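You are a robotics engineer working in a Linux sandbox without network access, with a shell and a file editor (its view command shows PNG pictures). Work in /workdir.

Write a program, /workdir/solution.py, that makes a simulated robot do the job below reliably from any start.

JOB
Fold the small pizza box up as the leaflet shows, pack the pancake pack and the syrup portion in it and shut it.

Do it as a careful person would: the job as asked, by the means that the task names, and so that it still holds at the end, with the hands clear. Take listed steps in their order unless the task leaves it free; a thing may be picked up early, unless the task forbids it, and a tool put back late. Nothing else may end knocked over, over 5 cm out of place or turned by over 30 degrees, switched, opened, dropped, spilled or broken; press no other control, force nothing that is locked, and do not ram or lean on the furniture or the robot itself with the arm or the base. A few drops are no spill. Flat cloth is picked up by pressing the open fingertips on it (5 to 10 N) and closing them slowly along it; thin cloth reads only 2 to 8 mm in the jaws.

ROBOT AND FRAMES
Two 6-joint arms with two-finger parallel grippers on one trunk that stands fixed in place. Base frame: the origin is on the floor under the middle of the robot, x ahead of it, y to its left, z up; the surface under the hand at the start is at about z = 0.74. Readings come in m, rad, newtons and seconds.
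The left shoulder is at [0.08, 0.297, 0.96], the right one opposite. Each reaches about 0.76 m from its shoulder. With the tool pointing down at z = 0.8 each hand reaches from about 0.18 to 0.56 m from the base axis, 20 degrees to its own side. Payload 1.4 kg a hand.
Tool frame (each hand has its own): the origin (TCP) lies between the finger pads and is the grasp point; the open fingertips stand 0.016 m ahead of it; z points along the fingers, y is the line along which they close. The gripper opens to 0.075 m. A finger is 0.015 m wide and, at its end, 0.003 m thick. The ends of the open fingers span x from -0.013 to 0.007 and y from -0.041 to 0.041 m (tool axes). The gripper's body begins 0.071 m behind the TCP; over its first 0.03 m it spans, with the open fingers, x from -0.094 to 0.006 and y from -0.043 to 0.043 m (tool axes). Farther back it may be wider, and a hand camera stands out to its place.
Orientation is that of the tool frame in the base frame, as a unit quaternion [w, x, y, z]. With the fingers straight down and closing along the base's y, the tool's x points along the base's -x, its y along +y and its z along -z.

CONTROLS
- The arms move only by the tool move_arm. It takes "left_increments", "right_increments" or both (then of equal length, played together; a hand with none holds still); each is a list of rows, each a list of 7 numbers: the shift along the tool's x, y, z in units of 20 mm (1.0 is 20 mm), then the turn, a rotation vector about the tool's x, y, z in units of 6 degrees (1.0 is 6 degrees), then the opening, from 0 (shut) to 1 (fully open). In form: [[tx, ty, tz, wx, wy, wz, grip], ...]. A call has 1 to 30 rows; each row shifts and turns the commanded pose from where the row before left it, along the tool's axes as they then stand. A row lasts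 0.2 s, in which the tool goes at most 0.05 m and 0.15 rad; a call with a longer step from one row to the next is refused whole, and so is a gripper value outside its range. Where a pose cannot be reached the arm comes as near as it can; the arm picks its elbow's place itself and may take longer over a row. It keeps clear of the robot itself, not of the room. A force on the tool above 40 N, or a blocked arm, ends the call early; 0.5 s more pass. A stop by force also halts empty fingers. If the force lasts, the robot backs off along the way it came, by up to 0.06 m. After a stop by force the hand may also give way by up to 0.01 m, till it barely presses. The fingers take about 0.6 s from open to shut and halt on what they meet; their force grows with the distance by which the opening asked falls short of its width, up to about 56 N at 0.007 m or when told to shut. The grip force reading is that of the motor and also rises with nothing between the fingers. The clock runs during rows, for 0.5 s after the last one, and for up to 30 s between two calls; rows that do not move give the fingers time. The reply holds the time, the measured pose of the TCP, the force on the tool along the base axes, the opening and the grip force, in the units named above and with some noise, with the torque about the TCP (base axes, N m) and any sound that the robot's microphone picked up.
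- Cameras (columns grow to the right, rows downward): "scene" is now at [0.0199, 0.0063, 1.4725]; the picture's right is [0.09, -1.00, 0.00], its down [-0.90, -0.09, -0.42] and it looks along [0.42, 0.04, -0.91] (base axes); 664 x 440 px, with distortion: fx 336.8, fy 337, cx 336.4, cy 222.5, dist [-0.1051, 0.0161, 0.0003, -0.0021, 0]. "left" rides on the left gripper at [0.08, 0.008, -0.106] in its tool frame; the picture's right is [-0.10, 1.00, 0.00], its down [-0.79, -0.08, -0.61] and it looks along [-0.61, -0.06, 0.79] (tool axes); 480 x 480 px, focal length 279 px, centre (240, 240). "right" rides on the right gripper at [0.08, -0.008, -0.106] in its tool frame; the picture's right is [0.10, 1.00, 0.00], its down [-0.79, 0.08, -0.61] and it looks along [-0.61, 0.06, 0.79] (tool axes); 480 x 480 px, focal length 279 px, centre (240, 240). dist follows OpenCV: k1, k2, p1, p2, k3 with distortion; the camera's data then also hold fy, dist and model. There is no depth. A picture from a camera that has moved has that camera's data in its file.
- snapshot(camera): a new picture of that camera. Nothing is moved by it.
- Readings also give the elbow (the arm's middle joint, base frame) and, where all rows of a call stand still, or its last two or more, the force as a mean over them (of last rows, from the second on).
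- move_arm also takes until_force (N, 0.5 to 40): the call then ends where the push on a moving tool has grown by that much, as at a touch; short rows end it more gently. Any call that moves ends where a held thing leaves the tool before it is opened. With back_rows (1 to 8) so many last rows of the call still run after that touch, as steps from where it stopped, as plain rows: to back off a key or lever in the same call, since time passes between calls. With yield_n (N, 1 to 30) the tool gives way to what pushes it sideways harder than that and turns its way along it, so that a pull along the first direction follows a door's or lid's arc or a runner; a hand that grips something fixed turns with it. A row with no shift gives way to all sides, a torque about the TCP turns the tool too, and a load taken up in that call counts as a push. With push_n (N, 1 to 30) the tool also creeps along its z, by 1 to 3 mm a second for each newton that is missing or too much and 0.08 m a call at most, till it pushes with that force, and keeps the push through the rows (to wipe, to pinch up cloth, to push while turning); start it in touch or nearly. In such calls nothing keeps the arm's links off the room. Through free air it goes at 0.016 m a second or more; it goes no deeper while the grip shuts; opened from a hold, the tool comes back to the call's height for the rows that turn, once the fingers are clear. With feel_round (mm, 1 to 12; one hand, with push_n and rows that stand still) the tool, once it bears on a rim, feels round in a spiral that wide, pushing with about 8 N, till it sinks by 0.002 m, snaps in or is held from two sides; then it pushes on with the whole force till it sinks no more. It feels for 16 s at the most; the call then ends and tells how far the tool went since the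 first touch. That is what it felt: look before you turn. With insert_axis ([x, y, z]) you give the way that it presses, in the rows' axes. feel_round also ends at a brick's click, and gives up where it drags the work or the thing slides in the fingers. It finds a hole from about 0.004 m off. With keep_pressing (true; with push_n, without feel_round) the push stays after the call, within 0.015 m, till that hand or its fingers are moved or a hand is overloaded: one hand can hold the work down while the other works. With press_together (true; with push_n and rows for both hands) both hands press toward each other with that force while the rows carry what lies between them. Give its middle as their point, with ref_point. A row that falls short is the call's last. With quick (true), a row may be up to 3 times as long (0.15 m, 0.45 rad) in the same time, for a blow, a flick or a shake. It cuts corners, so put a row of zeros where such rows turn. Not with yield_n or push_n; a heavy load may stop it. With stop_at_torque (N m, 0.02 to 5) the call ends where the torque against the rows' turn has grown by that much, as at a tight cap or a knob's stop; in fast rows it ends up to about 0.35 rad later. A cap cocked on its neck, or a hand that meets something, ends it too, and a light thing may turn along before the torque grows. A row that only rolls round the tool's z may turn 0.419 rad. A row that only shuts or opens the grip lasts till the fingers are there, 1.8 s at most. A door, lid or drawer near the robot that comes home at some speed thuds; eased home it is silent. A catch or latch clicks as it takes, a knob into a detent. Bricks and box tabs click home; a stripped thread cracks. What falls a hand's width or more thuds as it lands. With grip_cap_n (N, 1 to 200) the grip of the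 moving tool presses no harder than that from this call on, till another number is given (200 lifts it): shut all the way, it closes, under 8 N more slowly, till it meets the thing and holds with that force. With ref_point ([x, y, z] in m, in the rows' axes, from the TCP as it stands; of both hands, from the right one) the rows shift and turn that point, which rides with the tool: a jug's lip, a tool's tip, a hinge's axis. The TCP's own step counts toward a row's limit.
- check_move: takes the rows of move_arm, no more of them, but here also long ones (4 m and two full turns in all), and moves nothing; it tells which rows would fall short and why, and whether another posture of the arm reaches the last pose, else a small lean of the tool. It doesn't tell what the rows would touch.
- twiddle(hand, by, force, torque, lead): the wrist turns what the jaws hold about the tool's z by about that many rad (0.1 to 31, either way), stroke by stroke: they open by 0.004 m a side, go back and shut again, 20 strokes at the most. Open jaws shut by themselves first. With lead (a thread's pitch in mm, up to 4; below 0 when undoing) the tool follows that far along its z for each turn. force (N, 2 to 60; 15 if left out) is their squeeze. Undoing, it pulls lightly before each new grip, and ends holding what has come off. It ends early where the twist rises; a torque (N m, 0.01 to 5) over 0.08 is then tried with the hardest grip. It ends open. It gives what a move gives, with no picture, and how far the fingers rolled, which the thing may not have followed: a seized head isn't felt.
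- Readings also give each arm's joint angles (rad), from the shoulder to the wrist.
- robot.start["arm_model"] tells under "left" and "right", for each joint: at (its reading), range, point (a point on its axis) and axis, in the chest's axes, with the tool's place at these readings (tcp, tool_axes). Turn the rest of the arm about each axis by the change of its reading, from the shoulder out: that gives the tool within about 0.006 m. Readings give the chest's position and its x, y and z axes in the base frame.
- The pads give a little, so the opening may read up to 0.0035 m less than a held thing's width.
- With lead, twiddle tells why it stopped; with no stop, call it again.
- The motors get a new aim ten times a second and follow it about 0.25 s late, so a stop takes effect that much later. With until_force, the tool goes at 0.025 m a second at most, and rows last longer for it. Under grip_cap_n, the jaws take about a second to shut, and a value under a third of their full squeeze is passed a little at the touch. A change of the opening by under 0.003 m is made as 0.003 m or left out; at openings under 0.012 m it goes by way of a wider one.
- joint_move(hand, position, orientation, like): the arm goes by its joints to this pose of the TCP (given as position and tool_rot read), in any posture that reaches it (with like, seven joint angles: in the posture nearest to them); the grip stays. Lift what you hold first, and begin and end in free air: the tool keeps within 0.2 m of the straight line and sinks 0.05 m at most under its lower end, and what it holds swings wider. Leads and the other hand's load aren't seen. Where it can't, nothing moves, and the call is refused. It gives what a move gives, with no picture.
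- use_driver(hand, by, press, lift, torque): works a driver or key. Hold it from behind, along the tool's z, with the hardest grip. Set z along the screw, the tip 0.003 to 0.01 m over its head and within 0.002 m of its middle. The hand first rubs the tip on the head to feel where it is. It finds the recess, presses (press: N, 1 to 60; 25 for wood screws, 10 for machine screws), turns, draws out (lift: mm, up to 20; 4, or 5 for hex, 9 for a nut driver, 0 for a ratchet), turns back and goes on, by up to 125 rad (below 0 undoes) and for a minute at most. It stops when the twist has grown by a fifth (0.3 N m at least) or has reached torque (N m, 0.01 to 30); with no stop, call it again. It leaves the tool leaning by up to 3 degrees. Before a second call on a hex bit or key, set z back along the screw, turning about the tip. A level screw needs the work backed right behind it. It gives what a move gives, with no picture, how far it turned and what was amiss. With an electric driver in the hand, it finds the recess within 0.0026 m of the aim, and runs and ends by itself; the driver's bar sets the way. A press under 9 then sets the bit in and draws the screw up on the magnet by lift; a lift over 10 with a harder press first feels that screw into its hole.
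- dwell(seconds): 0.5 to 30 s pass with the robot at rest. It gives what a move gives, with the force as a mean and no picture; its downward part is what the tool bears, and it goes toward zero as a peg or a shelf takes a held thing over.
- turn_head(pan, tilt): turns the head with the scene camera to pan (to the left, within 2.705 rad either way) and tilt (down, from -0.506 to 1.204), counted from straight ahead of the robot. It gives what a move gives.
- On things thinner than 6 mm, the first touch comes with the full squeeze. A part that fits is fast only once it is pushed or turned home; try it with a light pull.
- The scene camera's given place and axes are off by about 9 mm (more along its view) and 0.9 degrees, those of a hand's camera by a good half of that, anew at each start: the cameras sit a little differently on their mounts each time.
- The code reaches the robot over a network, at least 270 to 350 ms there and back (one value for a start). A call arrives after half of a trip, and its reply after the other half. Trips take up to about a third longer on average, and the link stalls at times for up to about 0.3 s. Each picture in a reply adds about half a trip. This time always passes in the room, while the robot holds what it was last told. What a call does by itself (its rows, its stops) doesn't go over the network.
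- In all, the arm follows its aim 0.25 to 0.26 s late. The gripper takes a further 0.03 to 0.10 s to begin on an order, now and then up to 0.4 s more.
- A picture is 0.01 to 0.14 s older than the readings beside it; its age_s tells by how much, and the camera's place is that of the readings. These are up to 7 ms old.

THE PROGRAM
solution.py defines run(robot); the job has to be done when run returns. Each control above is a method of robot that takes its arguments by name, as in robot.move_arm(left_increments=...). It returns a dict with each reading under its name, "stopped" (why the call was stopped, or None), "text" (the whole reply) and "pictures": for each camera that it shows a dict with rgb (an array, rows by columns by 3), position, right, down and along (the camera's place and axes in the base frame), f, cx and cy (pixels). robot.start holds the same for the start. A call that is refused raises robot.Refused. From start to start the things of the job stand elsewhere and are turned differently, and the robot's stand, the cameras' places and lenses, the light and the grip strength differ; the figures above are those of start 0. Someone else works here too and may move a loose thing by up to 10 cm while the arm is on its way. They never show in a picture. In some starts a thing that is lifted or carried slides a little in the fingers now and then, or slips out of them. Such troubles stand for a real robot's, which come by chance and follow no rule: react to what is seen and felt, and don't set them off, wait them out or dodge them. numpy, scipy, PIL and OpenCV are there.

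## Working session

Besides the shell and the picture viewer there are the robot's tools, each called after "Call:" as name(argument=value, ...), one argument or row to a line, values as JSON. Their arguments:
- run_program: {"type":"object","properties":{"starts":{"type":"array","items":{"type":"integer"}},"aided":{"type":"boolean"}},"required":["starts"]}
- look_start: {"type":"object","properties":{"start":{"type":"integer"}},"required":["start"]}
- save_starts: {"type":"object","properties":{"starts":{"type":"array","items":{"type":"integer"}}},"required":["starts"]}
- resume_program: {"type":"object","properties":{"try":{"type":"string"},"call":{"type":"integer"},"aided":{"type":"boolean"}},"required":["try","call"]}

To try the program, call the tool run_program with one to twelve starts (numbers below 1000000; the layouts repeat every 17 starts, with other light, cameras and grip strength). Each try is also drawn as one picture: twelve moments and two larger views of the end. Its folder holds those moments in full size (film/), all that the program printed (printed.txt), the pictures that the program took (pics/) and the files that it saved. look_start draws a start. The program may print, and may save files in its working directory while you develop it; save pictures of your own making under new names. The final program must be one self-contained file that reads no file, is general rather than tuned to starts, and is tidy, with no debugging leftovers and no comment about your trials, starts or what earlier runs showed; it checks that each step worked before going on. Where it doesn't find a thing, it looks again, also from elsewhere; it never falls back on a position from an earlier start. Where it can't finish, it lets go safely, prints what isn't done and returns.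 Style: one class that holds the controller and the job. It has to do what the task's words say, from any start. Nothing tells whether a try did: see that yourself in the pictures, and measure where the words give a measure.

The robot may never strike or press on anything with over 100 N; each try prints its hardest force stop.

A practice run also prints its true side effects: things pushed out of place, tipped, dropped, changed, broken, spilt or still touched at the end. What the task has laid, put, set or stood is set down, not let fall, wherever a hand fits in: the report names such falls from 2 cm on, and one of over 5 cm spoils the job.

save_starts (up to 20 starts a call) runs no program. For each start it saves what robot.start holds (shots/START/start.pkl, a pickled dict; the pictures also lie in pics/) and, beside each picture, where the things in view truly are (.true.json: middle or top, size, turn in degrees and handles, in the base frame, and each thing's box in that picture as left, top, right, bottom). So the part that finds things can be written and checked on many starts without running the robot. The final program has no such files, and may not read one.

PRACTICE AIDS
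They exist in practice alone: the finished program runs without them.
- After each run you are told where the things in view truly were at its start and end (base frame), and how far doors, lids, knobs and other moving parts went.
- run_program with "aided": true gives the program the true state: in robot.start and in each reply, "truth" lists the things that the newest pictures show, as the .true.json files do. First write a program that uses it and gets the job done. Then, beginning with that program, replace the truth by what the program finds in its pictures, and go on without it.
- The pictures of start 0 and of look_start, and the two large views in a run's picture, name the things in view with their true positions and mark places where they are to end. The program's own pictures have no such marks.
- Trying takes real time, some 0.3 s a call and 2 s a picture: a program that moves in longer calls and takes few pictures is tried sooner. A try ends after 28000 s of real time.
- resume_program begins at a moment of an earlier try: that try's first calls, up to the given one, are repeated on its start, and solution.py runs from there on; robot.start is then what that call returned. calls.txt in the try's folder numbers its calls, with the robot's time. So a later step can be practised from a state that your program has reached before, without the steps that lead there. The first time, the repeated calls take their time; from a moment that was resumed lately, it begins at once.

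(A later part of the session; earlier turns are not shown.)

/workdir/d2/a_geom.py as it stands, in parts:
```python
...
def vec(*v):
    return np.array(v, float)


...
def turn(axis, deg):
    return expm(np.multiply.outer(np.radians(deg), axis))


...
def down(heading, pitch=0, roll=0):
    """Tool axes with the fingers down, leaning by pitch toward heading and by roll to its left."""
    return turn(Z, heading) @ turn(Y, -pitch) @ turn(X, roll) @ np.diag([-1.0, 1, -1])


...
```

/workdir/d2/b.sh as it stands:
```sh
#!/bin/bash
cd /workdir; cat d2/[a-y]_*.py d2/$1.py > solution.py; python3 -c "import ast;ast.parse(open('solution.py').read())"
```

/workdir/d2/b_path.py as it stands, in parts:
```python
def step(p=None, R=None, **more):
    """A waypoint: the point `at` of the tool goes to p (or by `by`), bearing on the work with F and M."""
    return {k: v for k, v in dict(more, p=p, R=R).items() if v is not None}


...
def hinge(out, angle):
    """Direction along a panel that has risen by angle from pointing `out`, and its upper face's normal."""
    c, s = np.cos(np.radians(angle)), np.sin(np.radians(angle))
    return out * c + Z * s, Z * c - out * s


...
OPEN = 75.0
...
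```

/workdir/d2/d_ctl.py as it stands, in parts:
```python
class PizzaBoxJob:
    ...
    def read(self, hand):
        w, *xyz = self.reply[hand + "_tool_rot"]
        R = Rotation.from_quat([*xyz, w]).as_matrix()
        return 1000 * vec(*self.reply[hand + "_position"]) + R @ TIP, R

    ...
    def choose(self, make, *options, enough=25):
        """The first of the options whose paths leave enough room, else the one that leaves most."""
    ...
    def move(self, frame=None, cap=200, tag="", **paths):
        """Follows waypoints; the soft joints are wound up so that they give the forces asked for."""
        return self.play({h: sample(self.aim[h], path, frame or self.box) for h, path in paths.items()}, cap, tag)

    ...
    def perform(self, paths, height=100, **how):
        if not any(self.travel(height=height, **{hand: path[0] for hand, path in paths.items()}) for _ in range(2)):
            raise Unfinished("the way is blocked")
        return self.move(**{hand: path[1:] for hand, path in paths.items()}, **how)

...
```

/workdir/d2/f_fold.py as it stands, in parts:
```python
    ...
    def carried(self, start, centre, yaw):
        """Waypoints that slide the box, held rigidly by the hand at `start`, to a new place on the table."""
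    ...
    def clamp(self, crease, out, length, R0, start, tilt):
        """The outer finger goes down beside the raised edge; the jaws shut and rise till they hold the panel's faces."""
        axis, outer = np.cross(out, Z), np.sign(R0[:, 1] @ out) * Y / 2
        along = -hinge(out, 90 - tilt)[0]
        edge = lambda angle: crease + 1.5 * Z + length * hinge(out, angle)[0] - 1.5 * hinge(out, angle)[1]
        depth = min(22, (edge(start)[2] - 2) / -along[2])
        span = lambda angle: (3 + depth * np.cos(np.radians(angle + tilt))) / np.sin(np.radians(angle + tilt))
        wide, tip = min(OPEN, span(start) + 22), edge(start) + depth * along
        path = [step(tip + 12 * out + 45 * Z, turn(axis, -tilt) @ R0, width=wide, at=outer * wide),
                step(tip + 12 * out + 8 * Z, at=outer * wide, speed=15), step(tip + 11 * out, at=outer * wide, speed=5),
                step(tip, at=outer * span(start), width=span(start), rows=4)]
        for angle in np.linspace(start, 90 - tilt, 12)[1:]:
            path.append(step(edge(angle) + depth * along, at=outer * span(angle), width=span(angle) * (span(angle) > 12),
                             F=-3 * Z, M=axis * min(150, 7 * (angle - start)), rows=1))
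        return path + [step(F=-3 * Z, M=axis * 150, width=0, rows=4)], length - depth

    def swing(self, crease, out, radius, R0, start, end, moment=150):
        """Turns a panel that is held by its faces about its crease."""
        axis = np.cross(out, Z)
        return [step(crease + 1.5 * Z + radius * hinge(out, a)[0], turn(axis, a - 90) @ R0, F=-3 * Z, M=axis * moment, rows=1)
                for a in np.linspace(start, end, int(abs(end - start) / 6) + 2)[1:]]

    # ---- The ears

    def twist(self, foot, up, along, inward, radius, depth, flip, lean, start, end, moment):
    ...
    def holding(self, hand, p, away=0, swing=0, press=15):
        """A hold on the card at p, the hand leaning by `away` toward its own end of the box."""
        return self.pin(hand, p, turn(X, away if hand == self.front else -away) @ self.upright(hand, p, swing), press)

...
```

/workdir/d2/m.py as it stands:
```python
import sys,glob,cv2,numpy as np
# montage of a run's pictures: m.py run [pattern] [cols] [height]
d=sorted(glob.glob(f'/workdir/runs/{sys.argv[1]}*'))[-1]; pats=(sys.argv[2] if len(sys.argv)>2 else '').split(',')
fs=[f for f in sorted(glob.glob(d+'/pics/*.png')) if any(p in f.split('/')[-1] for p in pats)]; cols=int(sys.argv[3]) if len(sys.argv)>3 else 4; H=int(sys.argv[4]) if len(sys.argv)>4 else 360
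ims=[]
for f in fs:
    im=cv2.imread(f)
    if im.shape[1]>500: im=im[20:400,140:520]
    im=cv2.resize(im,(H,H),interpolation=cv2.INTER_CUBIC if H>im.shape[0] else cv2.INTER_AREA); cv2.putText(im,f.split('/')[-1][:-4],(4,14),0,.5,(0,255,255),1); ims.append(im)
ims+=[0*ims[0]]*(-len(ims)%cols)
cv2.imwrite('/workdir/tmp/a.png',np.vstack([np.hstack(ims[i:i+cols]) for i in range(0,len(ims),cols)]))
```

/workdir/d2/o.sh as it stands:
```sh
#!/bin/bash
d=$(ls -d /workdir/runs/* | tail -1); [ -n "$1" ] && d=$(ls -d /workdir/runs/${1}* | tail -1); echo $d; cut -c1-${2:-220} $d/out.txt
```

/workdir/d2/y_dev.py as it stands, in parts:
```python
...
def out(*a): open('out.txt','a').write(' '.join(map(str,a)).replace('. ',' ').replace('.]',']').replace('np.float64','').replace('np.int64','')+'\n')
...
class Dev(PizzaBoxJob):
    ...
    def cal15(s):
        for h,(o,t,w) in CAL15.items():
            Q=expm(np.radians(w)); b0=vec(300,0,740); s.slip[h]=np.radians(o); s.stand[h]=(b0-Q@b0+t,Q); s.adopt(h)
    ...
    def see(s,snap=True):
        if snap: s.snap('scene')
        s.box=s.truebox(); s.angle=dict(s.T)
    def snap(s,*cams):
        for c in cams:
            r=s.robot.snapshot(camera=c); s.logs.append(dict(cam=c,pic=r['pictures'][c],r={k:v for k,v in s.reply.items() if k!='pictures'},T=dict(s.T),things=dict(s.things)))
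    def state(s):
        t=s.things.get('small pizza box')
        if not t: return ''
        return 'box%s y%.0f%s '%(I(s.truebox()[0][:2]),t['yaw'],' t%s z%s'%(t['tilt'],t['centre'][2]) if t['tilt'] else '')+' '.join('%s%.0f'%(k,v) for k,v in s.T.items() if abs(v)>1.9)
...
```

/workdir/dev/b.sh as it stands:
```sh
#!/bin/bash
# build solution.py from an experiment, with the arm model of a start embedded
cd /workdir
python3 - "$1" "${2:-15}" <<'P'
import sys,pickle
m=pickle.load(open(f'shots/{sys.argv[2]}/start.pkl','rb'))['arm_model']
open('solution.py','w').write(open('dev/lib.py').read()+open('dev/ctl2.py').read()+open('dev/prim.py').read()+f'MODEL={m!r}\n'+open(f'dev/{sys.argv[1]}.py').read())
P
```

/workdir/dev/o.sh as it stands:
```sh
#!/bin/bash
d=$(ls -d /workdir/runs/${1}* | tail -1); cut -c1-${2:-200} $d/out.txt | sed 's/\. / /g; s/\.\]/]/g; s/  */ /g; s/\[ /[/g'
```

```bash
cd /workdir; d2/o.sh
```

```text
/workdir/runs/029_start15
  # choose ((15.984149991236563), (72, 25, 0))
hold[5] r[-1 77 3] e[-1 5 0] F[-2 -1 -22] | box[393 53] y175 IW23 RF70 LF68 RS72 LS77 RB59 LB59 
clamp[9] l[5 -163 18] e[5 -7 -10] F[0 0 0] | box[393 53] y175 IW18 RF70 LF68 RS72 LS77 RB59 LB59 
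up[10] l[0 -124 72] e[0 1 0] F[-1 1 0] | box[393 53] y175 IW18 RF70 LF68 RS72 LS77 RB59 LB59 
up[11] l[-3 -62 83] e[-3 9 0] F[0 -1 0] | box[393 53] y175 IW18 RF70 LF68 RS72 LS77 RB59 LB59 
back[13] l[1 -114 123] e[1 0 -2] F[-1 0 1] w50/0 | box[393 53] y175 IW18 RF70 LF68 RS72 LS77 RB59 LB59 
push[15] l[-3 -207 9] e[-3 -127 -59] F[-1 -1 0] w46/0 | box[393 53] y175 IW18 RF70 LF68 RS72 LS77 RB59 LB59 [('stopped in row 4 (left ha', 'the force on the tool passed its limit at 40 N (the readings are from ')]
over[16] l[15 -100 31] e[15 -30 -22] F[-1 3 0] w39/2 r[-8 -3 2] | box[389 27] y179 IW47 WT11 FW14 RF69 LF68 RS72 LS77 RB58 LB59 
over[17] l[15 -92 25] e[15 -23 -17] F[0 1 0] w39/2 r[-5 -3 1] | box[389 20] y178 IW48 WT11 FW14 RF69 LF68 RS72 LS77 RB58 LB59 
over[18] l[13 -91 21] e[13 -19 -12] F[-2 4 -1] w30/1 r[-4 -3 1] | box[389 15] y178 IW51 WT12 FW15 RF69 LF68 RS72 LS77 RB58 LB59 
over[19] l[12 -92 19] e[12 -17 -10] F[-1 2 0] w24/2 r[-3 -3 1] | box[389 9] y178 IW51 WT12 FW15 RF69 LF68 RS72 LS77 RB58 LB59 
click[22] l[10 -92 14] e[10 -9 -6] F[0 1 -1] w2/57 | box[388 5] y177 IW67 WT14 FW10 RF69 LF68 RS72 LS77 RB58 LB59 
off[23] l[2 -84 87] e[2 -1 -3] F[-3 1 1] w40/0 | box[389 4] y177 IW33 RF69 LF68 RS72 LS77 RB58 LB59 
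box[389 4] y177 IW33 RF69 LF68 RS72 LS77 RB58 LB59
```

```bash
cd /workdir; cat > d2/e6.py <<'E'
def experiment(j):
    j.cal15(); j.unsure={'left','right'}; j.see()
    h='left'; o=vec(0,-141,0); u=-Y; R0=down(180,15); a=max(0,j.angle['IW']+j.angle['WT'])
    path,r=j.clamp(o,u,52,R0,a,30)
    j.perform({'right':j.holding('right',vec(0,72,3),25,0,18)},tag='hold'); j.see(False)
    j.perform({h:path[:3]},height=40,tag='clamp'); j.snap('left')
    j.move(tag='c',**{h:path[3:4]}); j.snap('left')
    for i in range(4,len(path),3): j.move(tag='c',**{h:path[i:i+3]}); j.snap('left')
E
d2/b.sh e6
```

```text
(no output)
```

Call:
resume_program(
  try="028_start15",
  call=109,
  aided=true,
)

```text
start 15: the program ran to its end; ended at 459 s after 20 calls; force stops 0; side effects: pancake box is still touched; picture: runs/030_start15/film.png
truly, at the start (base frame, m): small pizza box middle [0.366, 0.077, 0.741], turned -177.0 degrees; pancake pack middle [0.451, 0.386, 0.751], turned 76.0 degrees; small pizza box inside top [0.366, 0.075, 0.743], turned -177.0 degrees; syrup portion middle [0.339, -0.407, 0.749], turned 131.0 degrees; small pizza box lid flap middle [0.384, -0.244, 0.741], turned to 0.0 degrees (shut 90.0, open 0.0); small pizza box right lid wing middle [0.282, -0.151, 0.741], turned to 0.0 degrees (shut 90.0, open 0.0); small pizza box inner wall middle [0.356, 0.246, 0.741], turned to -0.0 degrees (shut 90.0, open 0.0); small pizza box wall top middle [0.358, 0.218, 0.741], turned to -0.0 degrees (shut 90.0, open 0.0); small pizza box lid middle [0.378, -0.142, 0.741], turned to 0.0 degrees (shut 90.0, open 0.0); small pizza box right front ear middle [0.252, 0.183, 0.741], turned to -0.0 degrees (shut 90.0, open 0.0); small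 pizza box front wall middle [0.359, 0.189, 0.741], turned to -0.0 degrees (shut 90.0, open 0.0); small pizza box left lid wing middle [0.475, -0.14, 0.741], turned to 0.0 degrees (shut 90.0, open 0.0)
truly, at the end (base frame, m): small pizza box middle [0.393, 0.053, 0.741], turned 175.0 degrees; pancake pack middle [0.451, 0.386, 0.751], turned 76.0 degrees; small pizza box inside top [0.393, 0.051, 0.743], turned 175.0 degrees; syrup portion middle [0.339, -0.407, 0.749], turned 131.0 degrees; small pizza box inner wall middle [0.407, 0.221, 0.748], turned to 17.3 degrees (shut 90.0, open 0.0); small pizza box back wall middle [0.384, -0.059, 0.741], turned to 0.2 degrees (shut 90.0, open 0.0); small pizza box wall top middle [0.405, 0.193, 0.742], turned to -1.5 degrees (shut 90.0, open 0.0); small pizza box right back ear middle [0.319, -0.04, 0.773], turned to 58.7 degrees (shut 90.0, open 0.0); small pizza box front wall middle [0.402, 0.165, 0.742], turned to 0.1 degrees (shut 90.0, open 0.0); small pizza box left back ear middle [0.448, -0.05, 0.772], turned to 59.1 degrees (shut 90.0, open 0.0); small pizza box right front ear middle [0.338, 0.151, 0.774], turned to 69.8 degrees (shut 90.0, open 0.0); small pizza box left front ear middle [0.461, 0.142, 0.773], turned to 67.9 degrees (shut 90.0, open 0.0); small pizza box right side middle [0.304, 0.06, 0.766], turned to 72.4 degrees (shut 90.0, open 0.0); small pizza box left side middle [0.48, 0.045, 0.766], turned to 76.9 degrees (shut 90.0, open 0.0); small pizza box lid middle [0.375, -0.166, 0.742], turned to -0.2 degrees (shut 90.0, open 0.0); small pizza box right lid wing middle [0.278, -0.161, 0.742], turned to 0.1 degrees (shut 90.0, open 0.0)
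truly, parts that move: small pizza box lid flap turns from 90 (shut) to 0 (open) degrees: 0 at the start, 0 to 0 on the way, 0 at the end; small pizza box right lid wing turns from 90 (shut) to 0 (open) degrees: 0 at the start, 0 to 0.1 on the way, 0.1 at the end; small pizza box inner wall turns from 90 (shut) to 0 (open) degrees: -0 at the start, -0 to 22.9 on the way, 17.3 at the end; small pizza box wall top turns from 90 (shut) to 0 (open) degrees: -0 at the start, -3.8 to -0 on the way, -1.5 at the end; small pizza box lid turns from 90 (shut) to 0 (open) degrees: 0 at the start, -0.2 to 0 on the way, -0.2 at the end; small pizza box right front ear turns from 90 (shut) to 0 (open) degrees: -0 at the start, -0 to 69.9 on the way, 69.8 at the end; small pizza box front wall turns from 90 (shut) to 0 (open) degrees: -0 at the start, -0 to 0.4 on the way, 0.1 at the end; small pizza box left lid wing turns from 90 (shut) to 0 (open) degrees: 0 at the start, 0 to 0 on the way, 0 at the end
```

```bash
cd /workdir; d2/o.sh; python3 d2/m.py 030 left 4 300
```

```text
/workdir/runs/030_start15
hold[5] r[0 77 3] e[0 5 0] F[-2 -2 -21] | box[393 53] y175 IW23 RF70 LF68 RS72 LS77 RB59 LB59 
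clamp[9] l[-1 -174 15] e[-1 -3 3] F[0 1 -1] w42/1 | box[393 53] y175 IW9 WT-4 RF70 LF68 RS72 LS77 RB59 LB59 
c[11] l[-2 -173 11] e[-2 -3 4] F[0 0 -1] w20/0 | box[393 53] y175 IW10 WT-3 RF70 LF68 RS72 LS77 RB59 LB59 
c[13] l[-1 -173 8] e[-1 -4 -6] F[0 1 0] w14/0 | box[393 53] y175 IW9 WT-4 RF70 LF68 RS72 LS77 RB59 LB59 
c[15] l[5 -171 10] e[5 -6 -10] F[0 0 1] | box[393 53] y175 IW17 RF70 LF68 RS72 LS77 RB59 LB59 
c[17] l[6 -166 15] e[6 -6 -10] F[0 1 1] | box[393 53] y175 IW17 RF70 LF68 RS72 LS77 RB59 LB59 
c[19] l[6 -163 19] e[6 -6 -10] F[0 1 1] | box[393 53] y175 IW17 RF70 LF68 RS72 LS77 RB59 LB59 
```

View /workdir/tmp/a.png

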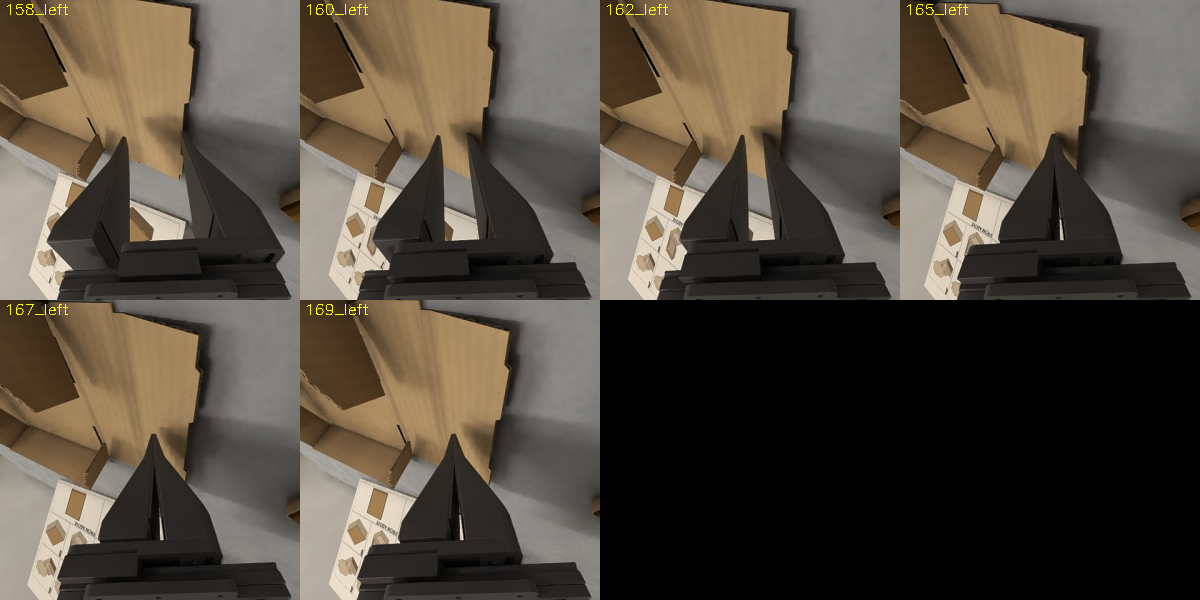

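```bash
cd /workdir; python3 - <<'E'
s=open('d2/f_fold.py').read()
old=s[s.index("        wide, tip = min(OPEN, span(start) + 22)"):s.index("        for angle in np.linspace(start, 90 - tilt, 12)[1:]:")]
new='''        tip, clear = edge(start) + depth * along, (12 - depth * along @ out) * out
        wide = min(OPEN, span(start) + 14 + clear @ out)
        path = [step(tip + clear + 45 * Z, turn(axis, -tilt) @ R0, width=wide, at=outer * wide),
                step(tip + clear + 8 * Z, at=outer * wide, speed=15), step(tip + clear, at=outer * wide, speed=5),
                step(tip, at=outer * wide, speed=8), step(tip, at=outer * span(start), width=span(start), rows=4)]
'''
open('d2/f_fold.py','w').write(s.replace(old,new))
E
d2/b.sh e5
```

```text
(no output)
```

Call:
resume_program(
  try="028_start15",
  call=109,
  aided=true,
)

```text
start 15: the program ran to its end; ended at 488 s after 28 calls; force stops 0; side effects: none; picture: runs/031_start15/film.png
truly, at the start (base frame, m): small pizza box middle [0.366, 0.077, 0.741], turned -177.0 degrees; pancake pack middle [0.451, 0.386, 0.751], turned 76.0 degrees; small pizza box inside top [0.366, 0.075, 0.743], turned -177.0 degrees; syrup portion middle [0.339, -0.407, 0.749], turned 131.0 degrees; small pizza box lid flap middle [0.384, -0.244, 0.741], turned to 0.0 degrees (shut 90.0, open 0.0); small pizza box right lid wing middle [0.282, -0.151, 0.741], turned to 0.0 degrees (shut 90.0, open 0.0); small pizza box inner wall middle [0.356, 0.246, 0.741], turned to -0.0 degrees (shut 90.0, open 0.0); small pizza box wall top middle [0.358, 0.218, 0.741], turned to -0.0 degrees (shut 90.0, open 0.0); small pizza box lid middle [0.378, -0.142, 0.741], turned to 0.0 degrees (shut 90.0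, open 0.0); small pizza box right front ear middle [0.252, 0.183, 0.741], turned to -0.0 degrees (shut 90.0, open 0.0); small pizza box front wall middle [0.359, 0.189, 0.741], turned to -0.0 degrees (shut 90.0, open 0.0); small pizza box left lid wing middle [0.475, -0.14, 0.741], turned to 0.0 degrees (shut 90.0, open 0.0)
truly, at the end (base frame, m): small pizza box middle [0.391, 0.032, 0.742], turned 176.0 degrees; pancake pack middle [0.451, 0.386, 0.751], turned 76.0 degrees; small pizza box inside top [0.391, 0.03, 0.743], turned 176.0 degrees; syrup portion middle [0.339, -0.407, 0.749], turned 131.0 degrees; small pizza box lid flap middle [0.369, -0.289, 0.742], turned to 0.0 degrees (shut 90.0, open 0.0); small pizza box right lid wing middle [0.279, -0.184, 0.742], turned to 0.1 degrees (shut 90.0, open 0.0); small pizza box inner wall middle [0.398, 0.148, 0.814], turned to 31.4 degrees (shut 90.0, open 0.0); small pizza box wall top middle [0.399, 0.15, 0.786], turned to 10.2 degrees (shut 90.0, open 0.0); small pizza box lid middle [0.376, -0.187, 0.741], turned to 0.0 degrees (shut 90.0, open 0.0); small pizza box right front ear middle [0.336, 0.126, 0.774], turned to 76.9 degrees (shut 90.0, open 0.0); small pizza box front wall middle [0.398, 0.133, 0.762], turned to 54.4 degrees (shut 90.0, open 0.0); small pizza box left lid wing middle [0.473, -0.196, 0.742], turned to 0.4 degrees (shut 90.0, open 0.0); small pizza box left front ear middle [0.458, 0.118, 0.774], turned to 76.7 degrees (shut 90.0, open 0.0); small pizza box right back ear middle [0.32, -0.062, 0.773], turned to 58.6 degrees (shut 90.0, open 0.0); small pizza box back wall middle [0.383, -0.08, 0.741], turned to -0.0 degrees (shut 90.0, open 0.0); small pizza box right side middle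 [0.303, 0.038, 0.766], turned to 74.5 degrees (shut 90.0, open 0.0)
truly, parts that move: small pizza box lid flap turns from 90 (shut) to 0 (open) degrees: 0 at the start, 0 to 0 on the way, 0 at the end; small pizza box right lid wing turns from 90 (shut) to 0 (open) degrees: 0 at the start, 0 to 0.1 on the way, 0.1 at the end; small pizza box inner wall turns from 90 (shut) to 0 (open) degrees: -0 at the start, -0 to 58.8 on the way, 31.4 at the end; small pizza box wall top turns from 90 (shut) to 0 (open) degrees: -0 at the start, -0 to 23.1 on the way, 10.2 at the end; small pizza box lid turns from 90 (shut) to 0 (open) degrees: 0 at the start, -0.3 to 0 on the way, 0 at the end; small pizza box right front ear turns from 90 (shut) to 0 (open) degrees: -0 at the start, -0 to 120.5 on the way, 76.9 at the end; small pizza box front wall turns from 90 (shut) to 0 (open) degrees: -0 at the start, -0 to 96.8 on the way, 54.4 at the end; small pizza box left lid wing turns from 90 (shut) to 0 (open) degrees: 0 at the start, 0 to 0.4 on the way, 0.4 at the end
```

```bash
cd /workdir; d2/o.sh; python3 d2/m.py 031 left,right,scene 4 300
```

```text
/workdir/runs/031_start15
  # choose ((15.984149991236563), (72, 25, 0))
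hold[5] r[0 77 3] e[0 5 0] F[-1 -2 -21] | box[393 53] y175 IW23 RF70 LF68 RS72 LS77 RB59 LB59 
clamp[9] l[1 -159 23] e[1 -2 -5] F[2 0 -2] w2/58 | box[393 53] y175 IW48 WT10 FW2 RF70 LF68 RS72 LS77 RB59 LB59 
up[10] l[0 -133 70] e[0 -7 -2] F[1 2 1] w2/58 | box[393 53] y176 t4 z0.747 IW45 WT11 FW30 RF70 LF68 RS72 LS77 RB59 LB59 BW4 
up[11] l[0 -74 83] e[0 -4 0] F[1 3 1] w2/58 | box[392 53] y176 t1 z0.743 IW27 WT4 FW86 RF88 LF88 RS68 LS71 RB59 LB59 
back[13] l[1 -114 123] e[1 0 -1] F[0 -1 1] w50/0 | box[392 53] y176 IW24 FW43 RF70 LF71 RS68 LS71 RB59 LB59 
push[15] l[0 -83 67] e[0 -3 0] F[-2 2 -3] w46/0 | box[392 53] y176 IW38 WT7 FW94 RF102 LF101 RS68 LS70 RB59 LB59 
over[16] l[0 -74 57] e[0 -5 3] F[0 2 -9] w40/0 | box[392 53] y176 IW50 WT13 FW96 RF110 LF110 RS72 LS72 RB59 LB59 
over[17] l[0 -71 56] e[0 -2 14] F[-2 4 -14] w37/0 | box[392 53] y176 IW52 WT15 FW97 RF113 LF113 RS73 LS73 RB59 LB59 
over[18] l[-1 -68 57] e[-1 4 24] F[-3 4 -18] w30/0 r[3 0 0] | box[392 53] y176 IW56 WT16 FW97 RF114 LF114 RS73 LS73 RB59 LB59 
over[19] l[-1 -66 58] e[-1 10 30] F[-4 4 -20] w24/0 r[3 0 -1] | box[392 53] y176 IW58 WT16 FW96 RF115 LF115 RS74 LS74 RB59 LB59 
click[22] l[-4 -71 56] e[-4 12 36] F[-5 2 -24] r[3 1 -1] | box[393 53] y176 IW54 WT23 FW97 RF120 LF115 RS74 LS75 RB59 LB59 
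off[23] l[2 -90 84] e[2 -7 -6] F[0 1 1] w40/0 | box[393 53] y176 IW35 WT12 FW85 RF88 LF115 RS74 LS74 RB59 LB59 
box[391 32] y176 IW31 WT10 FW54 RF77 LF77 RS74 LS74 RB59 LB59
```

View /workdir/tmp/a.png

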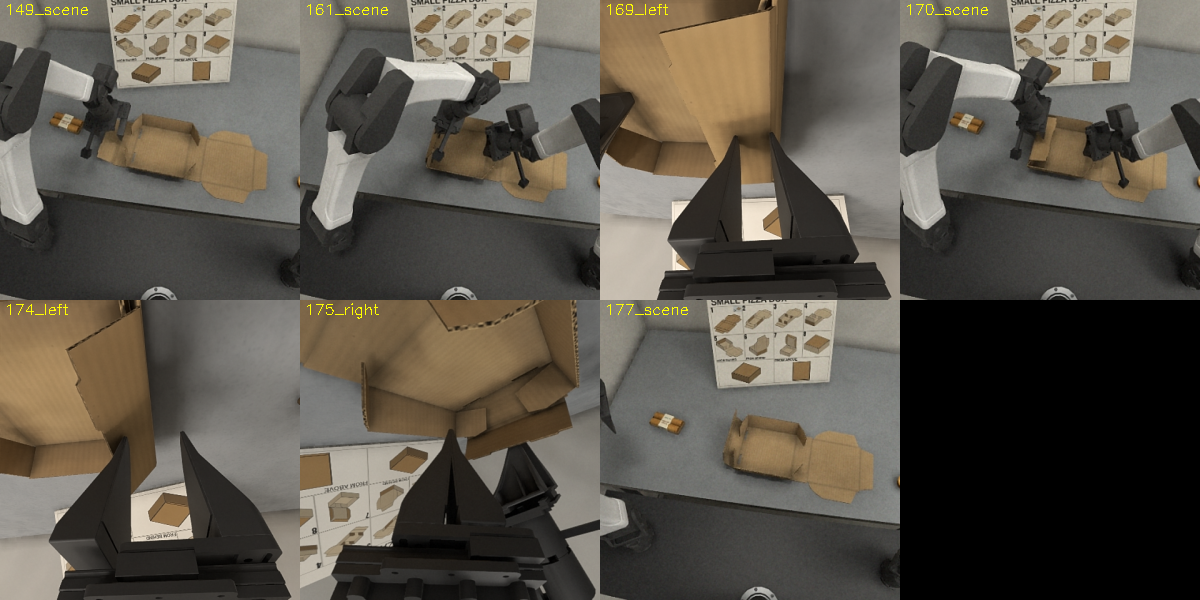

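View /workdir/runs/031_start15/film.png

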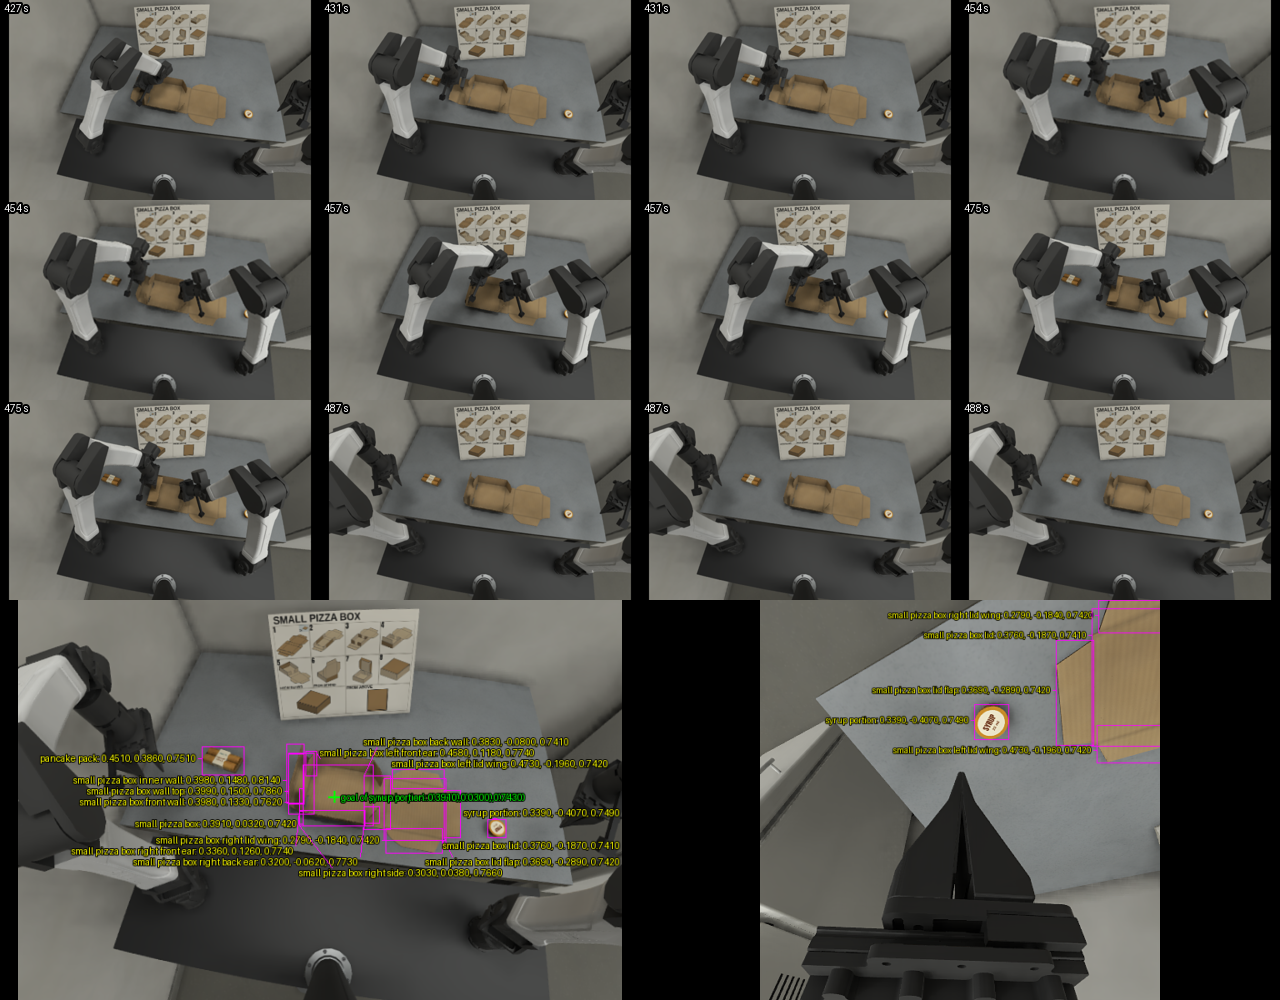

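```bash
cd /workdir; python3 - <<'E'
s=open('d2/f_fold.py').read()
new='''    def flatten(self, crease, out, radius, R0, start, end):
        """The jaws open and come upright while the outer fingertip presses the leaning panel further down."""
        axis, outer = np.cross(out, Z), np.sign(R0[:, 1] @ out) * Y / 2

        def touch(angle, lean, width, moment, **more):
            along, normal = hinge(out, angle)
            return step(crease + 1.5 * Z + radius * along - 1.5 * normal, turn(axis, lean - 90) @ R0, at=outer * width, width=width,
                        F=moment / radius * (normal - 0.6 * along), **more)

        share = np.linspace(0, 1, 9)
        press = [touch(start + (end - start) * u, start + (95 - start) * u, 10 + 26 * u, 150, rows=2) for u in share]
        ease = [touch(end + (95 - end) * u, 95 - 8 * u, 36, 150 * (1 - u), rows=1) for u in share[1:]]
        return press + [dict(press[-1], rows=3)], ease + [step(by=10 * out), step(by=45 * Z)]

    # ---- The ears
'''
open('d2/f_fold.py','w').write(s.replace("    # ---- The ears\n",new))
E
cat > d2/e7.py <<'E'
def experiment(j):
    j.cal15(); j.unsure={'left','right'}; j.see(); h='right'; out(j.state())
    for sg,name,mid,top in ((1,'RS',120,165),(-1,'LS',108,160)):
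        u=X*sg; R0=down(-90,22); o=vec(81.5*sg,0,0); a=j.angle[name]; g=step(o+1.5*Z+31*hinge(u,a)[0],turn(np.cross(u,Z),a-90)@R0)
        j.perform({h:[step(g['p']+60*hinge(u,a)[0],g['R'],width=40),dict(g,speed=15),step(width=0,rows=5)]},tag='grip')
        j.move(tag='turn',**{h:j.swing(o,u,31,R0,a,mid)})
        p,e=j.flatten(o,u,31,R0,mid,top)
        for i in range(0,len(p),3): j.move(tag='press',**{h:p[i:i+3]})
        j.snap('right')
        j.move(tag='ease',**{h:e}); j.see(); out(j.state())
E
d2/b.sh e7
```

```text
(no output)
```

Call:
resume_program(
  try="024_start15",
  call=44,
  aided=true,
)

```text
start 15: the program ran to its end; ended at 235 s after 13 calls; force stops 0; side effects: none; picture: runs/032_start15/film.png
truly, at the start (base frame, m): small pizza box middle [0.366, 0.077, 0.741], turned -177.0 degrees; pancake pack middle [0.451, 0.386, 0.751], turned 76.0 degrees; small pizza box inside top [0.366, 0.075, 0.743], turned -177.0 degrees; syrup portion middle [0.339, -0.407, 0.749], turned 131.0 degrees; small pizza box lid flap middle [0.384, -0.244, 0.741], turned to 0.0 degrees (shut 90.0, open 0.0); small pizza box right lid wing middle [0.282, -0.151, 0.741], turned to 0.0 degrees (shut 90.0, open 0.0); small pizza box inner wall middle [0.356, 0.246, 0.741], turned to -0.0 degrees (shut 90.0, open 0.0); small pizza box wall top middle [0.358, 0.218, 0.741], turned to -0.0 degrees (shut 90.0, open 0.0); small pizza box lid middle [0.378, -0.142, 0.741], turned to 0.0 degrees (shut 90.0, open 0.0); small pizza box right front ear middle [0.252, 0.183, 0.741], turned to -0.0 degrees (shut 90.0, open 0.0); small pizza box front wall middle [0.359, 0.189, 0.741], turned to -0.0 degrees (shut 90.0, open 0.0); small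 pizza box left lid wing middle [0.475, -0.14, 0.741], turned to 0.0 degrees (shut 90.0, open 0.0)
truly, at the end (base frame, m): small pizza box middle [0.381, 0.079, 0.741], turned 159.0 degrees; pancake pack middle [0.451, 0.386, 0.751], turned 76.0 degrees; small pizza box inside top [0.381, 0.077, 0.743], turned 159.0 degrees; small pizza box right side middle [0.298, 0.111, 0.766], turned to 72.1 degrees (shut 90.0, open 0.0); small pizza box right back ear middle [0.257, 0.007, 0.766], turned to -0.9 degrees (shut 90.0, open 0.0); small pizza box right front ear middle [0.338, 0.216, 0.766], turned to -0.9 degrees (shut 90.0, open 0.0); small pizza box back wall middle [0.341, -0.026, 0.741], turned to -0.0 degrees (shut 90.0, open 0.0); small pizza box front wall middle [0.422, 0.184, 0.742], turned to 0.3 degrees (shut 90.0, open 0.0); small pizza box wall top middle [0.432, 0.21, 0.742], turned to -0.1 degrees (shut 90.0, open 0.0); small pizza box left side middle [0.463, 0.047, 0.766], turned to 76.3 degrees (shut 90.0, open 0.0); small pizza box inner wall middle [0.442, 0.237, 0.742], turned to -0.0 degrees (shut 90.0, open 0.0); small pizza box right lid wing middle [0.211, -0.094, 0.742], turned to 0.0 degrees (shut 90.0, open 0.0); small pizza box left front ear middle [0.504, 0.152, 0.766], turned to 0.1 degrees (shut 90.0, open 0.0); small pizza box lid middle [0.302, -0.126, 0.741], turned to 0.0 degrees (shut 90.0, open 0.0); small pizza box lid flap middle [0.266, -0.221, 0.742], turned to 0.0 degrees (shut 90.0, open 0.0)
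truly, parts that move: small pizza box lid flap turns from 90 (shut) to 0 (open) degrees: 0 at the start, 0 to 0 on the way, 0 at the end; small pizza box right lid wing turns from 90 (shut) to 0 (open) degrees: 0 at the start, 0 to 0 on the way, 0 at the end; small pizza box inner wall turns from 90 (shut) to 0 (open) degrees: -0 at the start, -0 to -0 on the way, -0 at the end; small pizza box wall top turns from 90 (shut) to 0 (open) degrees: -0 at the start, -0.1 to -0 on the way, -0.1 at the end; small pizza box lid turns from 90 (shut) to 0 (open) degrees: 0 at the start, 0 to 0 on the way, 0 at the end; small pizza box right front ear turns from 90 (shut) to 0 (open) degrees: -0 at the start, -0.9 to -0 on the way, -0.9 at the end; small pizza box front wall turns from 90 (shut) to 0 (open) degrees: -0 at the start, -0 to 0.3 on the way, 0.3 at the end; small pizza box left lid wing turns from 90 (shut) to 0 (open) degrees: 0 at the start, 0 to 0.5 on the way, 0.5 at the end
```

```bash
cd /workdir; d2/o.sh
```

```text
/workdir/runs/032_start15
box[348 97] y162 LS77 RS74
grip[5] r[90 0 35] e[0 0 4] F[0 -1 0] w2/58 | box[347 98] y162 LS77 RS73 
turn[6] r[65 -2 32] e[-1 -2 4] F[-2 -1 -2] w2/58 | box[347 98] y161 LS77 RS119 
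press[7] r[47 6 10] e[-7 6 -12] F[0 0 -4] w16/0 | box[377 81] y159 LS76 RS100 
press[8] r[49 7 10] e[6 7 -6] F[-1 1 -5] w26/0 | box[379 80] y159 LS76 RS83 
press[9] r[53 7 9] e[19 7 -1] F[-1 0 -9] w36/0 r[2 -3 1] | box[381 80] y159 LS76 RS75 
press[10] r[53 7 8] e[19 7 -1] F[-2 -1 -7] w36/0 r[2 -3 1] | box[381 80] y159 LS76 RS75 
ease[12] r[72 2 76] e[-1 2 -2] F[0 0 0] w36/0 | box[381 79] y159 LS76 RS72 
box[381 79] y159 LS76 RS72
  tight {'r reach': -57, 'r joints': 4}
UNFINISHED there is no room for the next move
```

```bash
cd /workdir; python3 - <<'E'
s=open('d2/f_fold.py').read()
old=s[s.index("    def flatten("):s.index("    # ---- The ears\n")]
new='''    def squeeze(self, crease, out, length, R0, start, end, tilt=28):
        """One finger pins the card well inside the crease while the other closes over the standing panel and lays it down."""
        axis, inner = np.cross(out, Z), -np.sign(R0[:, 1] @ out) * Y / 2
        inset, press = length - 10, 16
        pin = crease - inset * out + 3 * Z

        def span(angle, lean):
            if angle < 90 + lean:
                return (inset * out + length * hinge(out, angle)[0]) @ hinge(out, lean)[0] + 1.5
            normal = hinge(out, angle)[1]
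            return (inset * out @ normal - 1.5 * normal[2] - 1.5) / (hinge(out, lean)[0] @ normal)

        def held(width, lean, **more):
            return step(pin, turn(axis, lean) @ R0, width=width, at=inner * width, **more)

        plant = [dict(held(OPEN, 4), p=pin + (length + 15) * Z), dict(held(OPEN, 4), p=pin + 10 * Z, speed=15), held(OPEN, 4, speed=5),
                 held(OPEN, 4, F=-6 * Z), held(OPEN, 4, F=-press * Z)]
        angles = np.linspace(start, end, 14)
        leans = np.interp(angles, (start, 115), (6, tilt))
        widths = np.minimum.accumulate([min(OPEN, span(a, lean)) for a, lean in zip(angles, leans)])
        close = [held(w, lean, F=-press * Z, M=axis * 130 * min(1, (a - start) / 40), rows=1) for a, lean, w in zip(angles, leans, widths)]
        leave = [held(w, lean, F=-press * Z, rows=1) for w, lean in zip(widths[::-2], leans[::-2])]
        return plant, close + [dict(close[-1], rows=8)], leave + [held(OPEN, 4, F=-5 * Z), step(), step(by=14 * Z, speed=10), step(by=length * Z)]

'''
open('d2/f_fold.py','w').write(s.replace(old,new))
E
cat > d2/e7.py <<'E'
def experiment(j):
    j.cal15(); j.unsure={'left','right'}; j.see(); h='right'; out(j.state())
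    R0=down(-90,25); o=vec(81.5,30,0); a=j.angle['RS']; g=step(o+1.5*Z+31*hinge(X,a)[0],turn(np.cross(X,Z),a-90)@R0)
    j.perform({h:[step(g['p']+60*hinge(X,a)[0],g['R'],width=40),dict(g,speed=15),step(width=0,rows=5)]},tag='grip')
    j.move(tag='shift',**{h:j.carried(g,(390,50),165)+[step(rows=2)]})
    j.move(tag='open',**{h:[step(width=40,rows=3),step(by=60*Z)]}); j.see()
    for sg,name,top in ((1,'RS',160),(-1,'LS',160)):
        u=X*sg
        parts=lambda y,lean:j.squeeze(vec(81.5*sg,y,0),u,51,down(-90,lean),j.angle[name],top)
        p,c,e=parts(*j.choose(lambda *o:{h:sum(parts(*o),[])},(0,40,-40),(20,28,12)))
        j.perform({h:p},tag='plant')
        for i in range(0,len(c),5): j.move(cap=20,tag='press',**{h:c[i:i+5]})
        j.snap('right')
        j.move(tag='ease',**{h:e}); j.see(); out(j.state())
E
d2/b.sh e7
```

```text
(no output)
```

Call:
resume_program(
  try="024_start15",
  call=44,
  aided=true,
)

```text
start 15: the program ran to its end; ended at 262 s after 24 calls; force stops 0; side effects: none; picture: runs/033_start15/film.png
truly, at the start (base frame, m): small pizza box middle [0.366, 0.077, 0.741], turned -177.0 degrees; pancake pack middle [0.451, 0.386, 0.751], turned 76.0 degrees; small pizza box inside top [0.366, 0.075, 0.743], turned -177.0 degrees; syrup portion middle [0.339, -0.407, 0.749], turned 131.0 degrees; small pizza box lid flap middle [0.384, -0.244, 0.741], turned to 0.0 degrees (shut 90.0, open 0.0); small pizza box right lid wing middle [0.282, -0.151, 0.741], turned to 0.0 degrees (shut 90.0, open 0.0); small pizza box inner wall middle [0.356, 0.246, 0.741], turned to -0.0 degrees (shut 90.0, open 0.0); small pizza box wall top middle [0.358, 0.218, 0.741], turned to -0.0 degrees (shut 90.0, open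 0.0); small pizza box lid middle [0.378, -0.142, 0.741], turned to 0.0 degrees (shut 90.0, open 0.0); small pizza box right front ear middle [0.252, 0.183, 0.741], turned to -0.0 degrees (shut 90.0, open 0.0); small pizza box front wall middle [0.359, 0.189, 0.741], turned to -0.0 degrees (shut 90.0, open 0.0); small pizza box left lid wing middle [0.475, -0.14, 0.741], turned to 0.0 degrees (shut 90.0, open 0.0)
truly, at the end (base frame, m): small pizza box middle [0.388, 0.056, 0.742], turned 166.0 degrees; pancake pack middle [0.451, 0.386, 0.751], turned 76.0 degrees; small pizza box inside top [0.387, 0.054, 0.743], turned 166.0 degrees; small pizza box left side middle [0.471, 0.034, 0.767], turned to 79.9 degrees (shut 90.0, open 0.0); small pizza box left back ear middle [0.443, -0.074, 0.767], turned to -0.9 degrees (shut 90.0, open 0.0); small pizza box left front ear middle [0.499, 0.143, 0.767], turned to -0.9 degrees (shut 90.0, open 0.0); small pizza box back wall middle [0.36, -0.053, 0.741], turned to -0.0 degrees (shut 90.0, open 0.0); small pizza box front wall middle [0.416, 0.165, 0.742], turned to 0.2 degrees (shut 90.0, open 0.0); small pizza box right side middle [0.303, 0.078, 0.766], turned to 76.5 degrees (shut 90.0, open 0.0); small pizza box wall top middle [0.423, 0.192, 0.742], turned to -0.1 degrees (shut 90.0, open 0.0); small pizza box right back ear middle [0.275, -0.031, 0.766], turned to -1.2 degrees (shut 90.0, open 0.0); small pizza box inner wall middle [0.43, 0.22, 0.742], turned to -0.0 degrees (shut 90.0, open 0.0); small pizza box right front ear middle [0.33, 0.187, 0.766], turned to -1.2 degrees (shut 90.0, open 0.0); small pizza box left lid wing middle [0.426, -0.184, 0.742], turned to 0.5 degrees (shut 90.0, open 0.0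); small pizza box lid middle [0.333, -0.157, 0.741], turned to 0.0 degrees (shut 90.0, open 0.0); small pizza box right lid wing middle [0.238, -0.136, 0.742], turned to 0.0 degrees (shut 90.0, open 0.0)
truly, parts that move: small pizza box lid flap turns from 90 (shut) to 0 (open) degrees: 0 at the start, 0 to 0 on the way, 0 at the end; small pizza box right lid wing turns from 90 (shut) to 0 (open) degrees: 0 at the start, 0 to 0 on the way, 0 at the end; small pizza box inner wall turns from 90 (shut) to 0 (open) degrees: -0 at the start, -0 to -0 on the way, -0 at the end; small pizza box wall top turns from 90 (shut) to 0 (open) degrees: -0 at the start, -0.1 to -0 on the way, -0.1 at the end; small pizza box lid turns from 90 (shut) to 0 (open) degrees: 0 at the start, -0.1 to 0 on the way, 0 at the end; small pizza box right front ear turns from 90 (shut) to 0 (open) degrees: -0 at the start, -2.2 to -0 on the way, -1.2 at the end; small pizza box front wall turns from 90 (shut) to 0 (open) degrees: -0 at the start, -0 to 0.3 on the way, 0.2 at the end; small pizza box left lid wing turns from 90 (shut) to 0 (open) degrees: 0 at the start, 0 to 0.5 on the way, 0.5 at the end
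```

```bash
cd /workdir; d2/o.sh
```

```text
/workdir/runs/033_start15
box[348 97] y162 LS77 RS74
grip[5] r[89 30 35] e[-1 0 3] F[0 0 0] w2/58 | box[347 98] y162 LS77 RS73 
shift[6] r[35 63 34] e[1 -3 3] F[-1 3 -1] w2/58 | box[389 56] y166 LS77 RS74 
open[7] r[34 67 90] e[0 1 -2] F[0 -1 2] w40/0 | box[389 56] y166 LS77 RS74 
  # choose ((63.615853809813984), (0, 20))
plant[10] r[79 3 7] e[1 3 1] F[-1 0 -17] w75/0 | box[389 56] y166 LS77 RS74 
press[11] r[64 2 14] e[1 2 2] F[-1 -3 -18] w51/0 | box[388 56] y166 LS77 RS93 
press[12] r[55 -1 13] e[1 -1 3] F[-1 0 -16] w32/0 | box[388 56] y166 LS77 RS122 
press[13] r[58 -1 11] e[9 -1 3] F[0 1 -15] w19/4 | box[388 56] y166 LS77 RB-2 RS136 RF-2 
ease[15] r[79 1 69] e[1 1 -2] F[1 1 2] w75/0 | box[390 56] y165 LS77 RS77 
box[390 56] y165 LS77 RS77
  # choose ((63.697382676886605), (0, 20))
plant[18] r[-78 4 7] e[0 4 2] F[-1 0 -18] w75/0 | box[390 56] y165 LS77 RS77 
press[19] r[-61 5 14] e[1 5 2] F[0 0 -18] w49/0 | box[391 56] y165 LS100 RS76 
press[20] r[-54 7 12] e[0 7 2] F[-1 0 -17] w31/1 | box[391 56] y165 LS132 RS76 
press[21] r[-60 7 10] e[-11 7 3] F[2 0 -14] w19/4 r[1 3 0] | box[391 56] y165 LB-4 LS136 LF-4 RS76 
ease[23] r[-78 2 70] e[0 2 -1] F[2 3 1] w75/0 | box[388 56] y166 LS80 RS76 
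box[388 56] y166 LS80 RS76
```

```bash
cd /workdir; python3 - <<'E'
s=open('d2/f_fold.py').read()
old=s[s.index("    def squeeze("):s.index("    # ---- The ears\n")]
new='''    def squeeze(self, crease, out, length, R0, start, end, tilt=28):
        """One finger pins the card well inside the crease while the other closes over the standing panel and lays it down."""
        axis, inner = np.cross(out, Z), -np.sign(R0[:, 1] @ out) * Y / 2
        overhang = length * np.cos(np.radians(start)) + 1.5
        inset, press = min(length + 3, OPEN - overhang), 18
        pin, radius = crease - inset * out + 3 * Z, inset * np.sin(np.radians(tilt)) + 2

        def held(width, lean, p=pin, **more):
            return step(p, turn(axis, lean) @ R0, width=width, at=inner * width, **more)

        wide = pin + max(0, inset + overhang + 12 - OPEN) * out
        plant = [held(OPEN, -2, wide + (length + 15) * Z), held(OPEN, -2, wide + 10 * Z, speed=15), held(OPEN, -2, pin + 8 * Z, speed=6),
                 held(OPEN, -2, speed=5), held(OPEN, -2, F=-6 * Z), held(OPEN, -2, F=-press * Z)]
        jaws = []
        for angle in np.linspace(start, 90 + tilt, 7)[1:]:
            lean = np.interp(angle, (start, 90 + tilt), (0, tilt))
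            jaws.append((min(OPEN, (inset * out + length * hinge(out, angle)[0]) @ hinge(out, lean)[0] + 1.5), lean))
        for angle in np.linspace(90 + tilt, end, 8)[1:]:
            along, normal = hinge(out, angle)
            tip = inset * out + radius * along - 1.5 * normal - 1.5 * Z
            jaws.append((np.linalg.norm(tip), np.degrees(np.arctan2(tip[2], tip @ out))))
        close = [held(*j, F=-press * Z, rows=1) for j in jaws] + [held(*jaws[-1], F=-press * Z, M=-150 * axis, rows=8)]
        leave = [held(*j, F=-press * Z, rows=1) for j in jaws[-2::-2]]
        return plant, close, leave + [held(OPEN, 0, F=-5 * Z), step(), step(by=14 * Z, speed=10), step(by=length * Z)]

'''
open('d2/f_fold.py','w').write(s.replace(old,new))
E
sed -i 's/,160)/,165)/g' d2/e7.py; d2/b.sh e7
```

```text
(no output)
```

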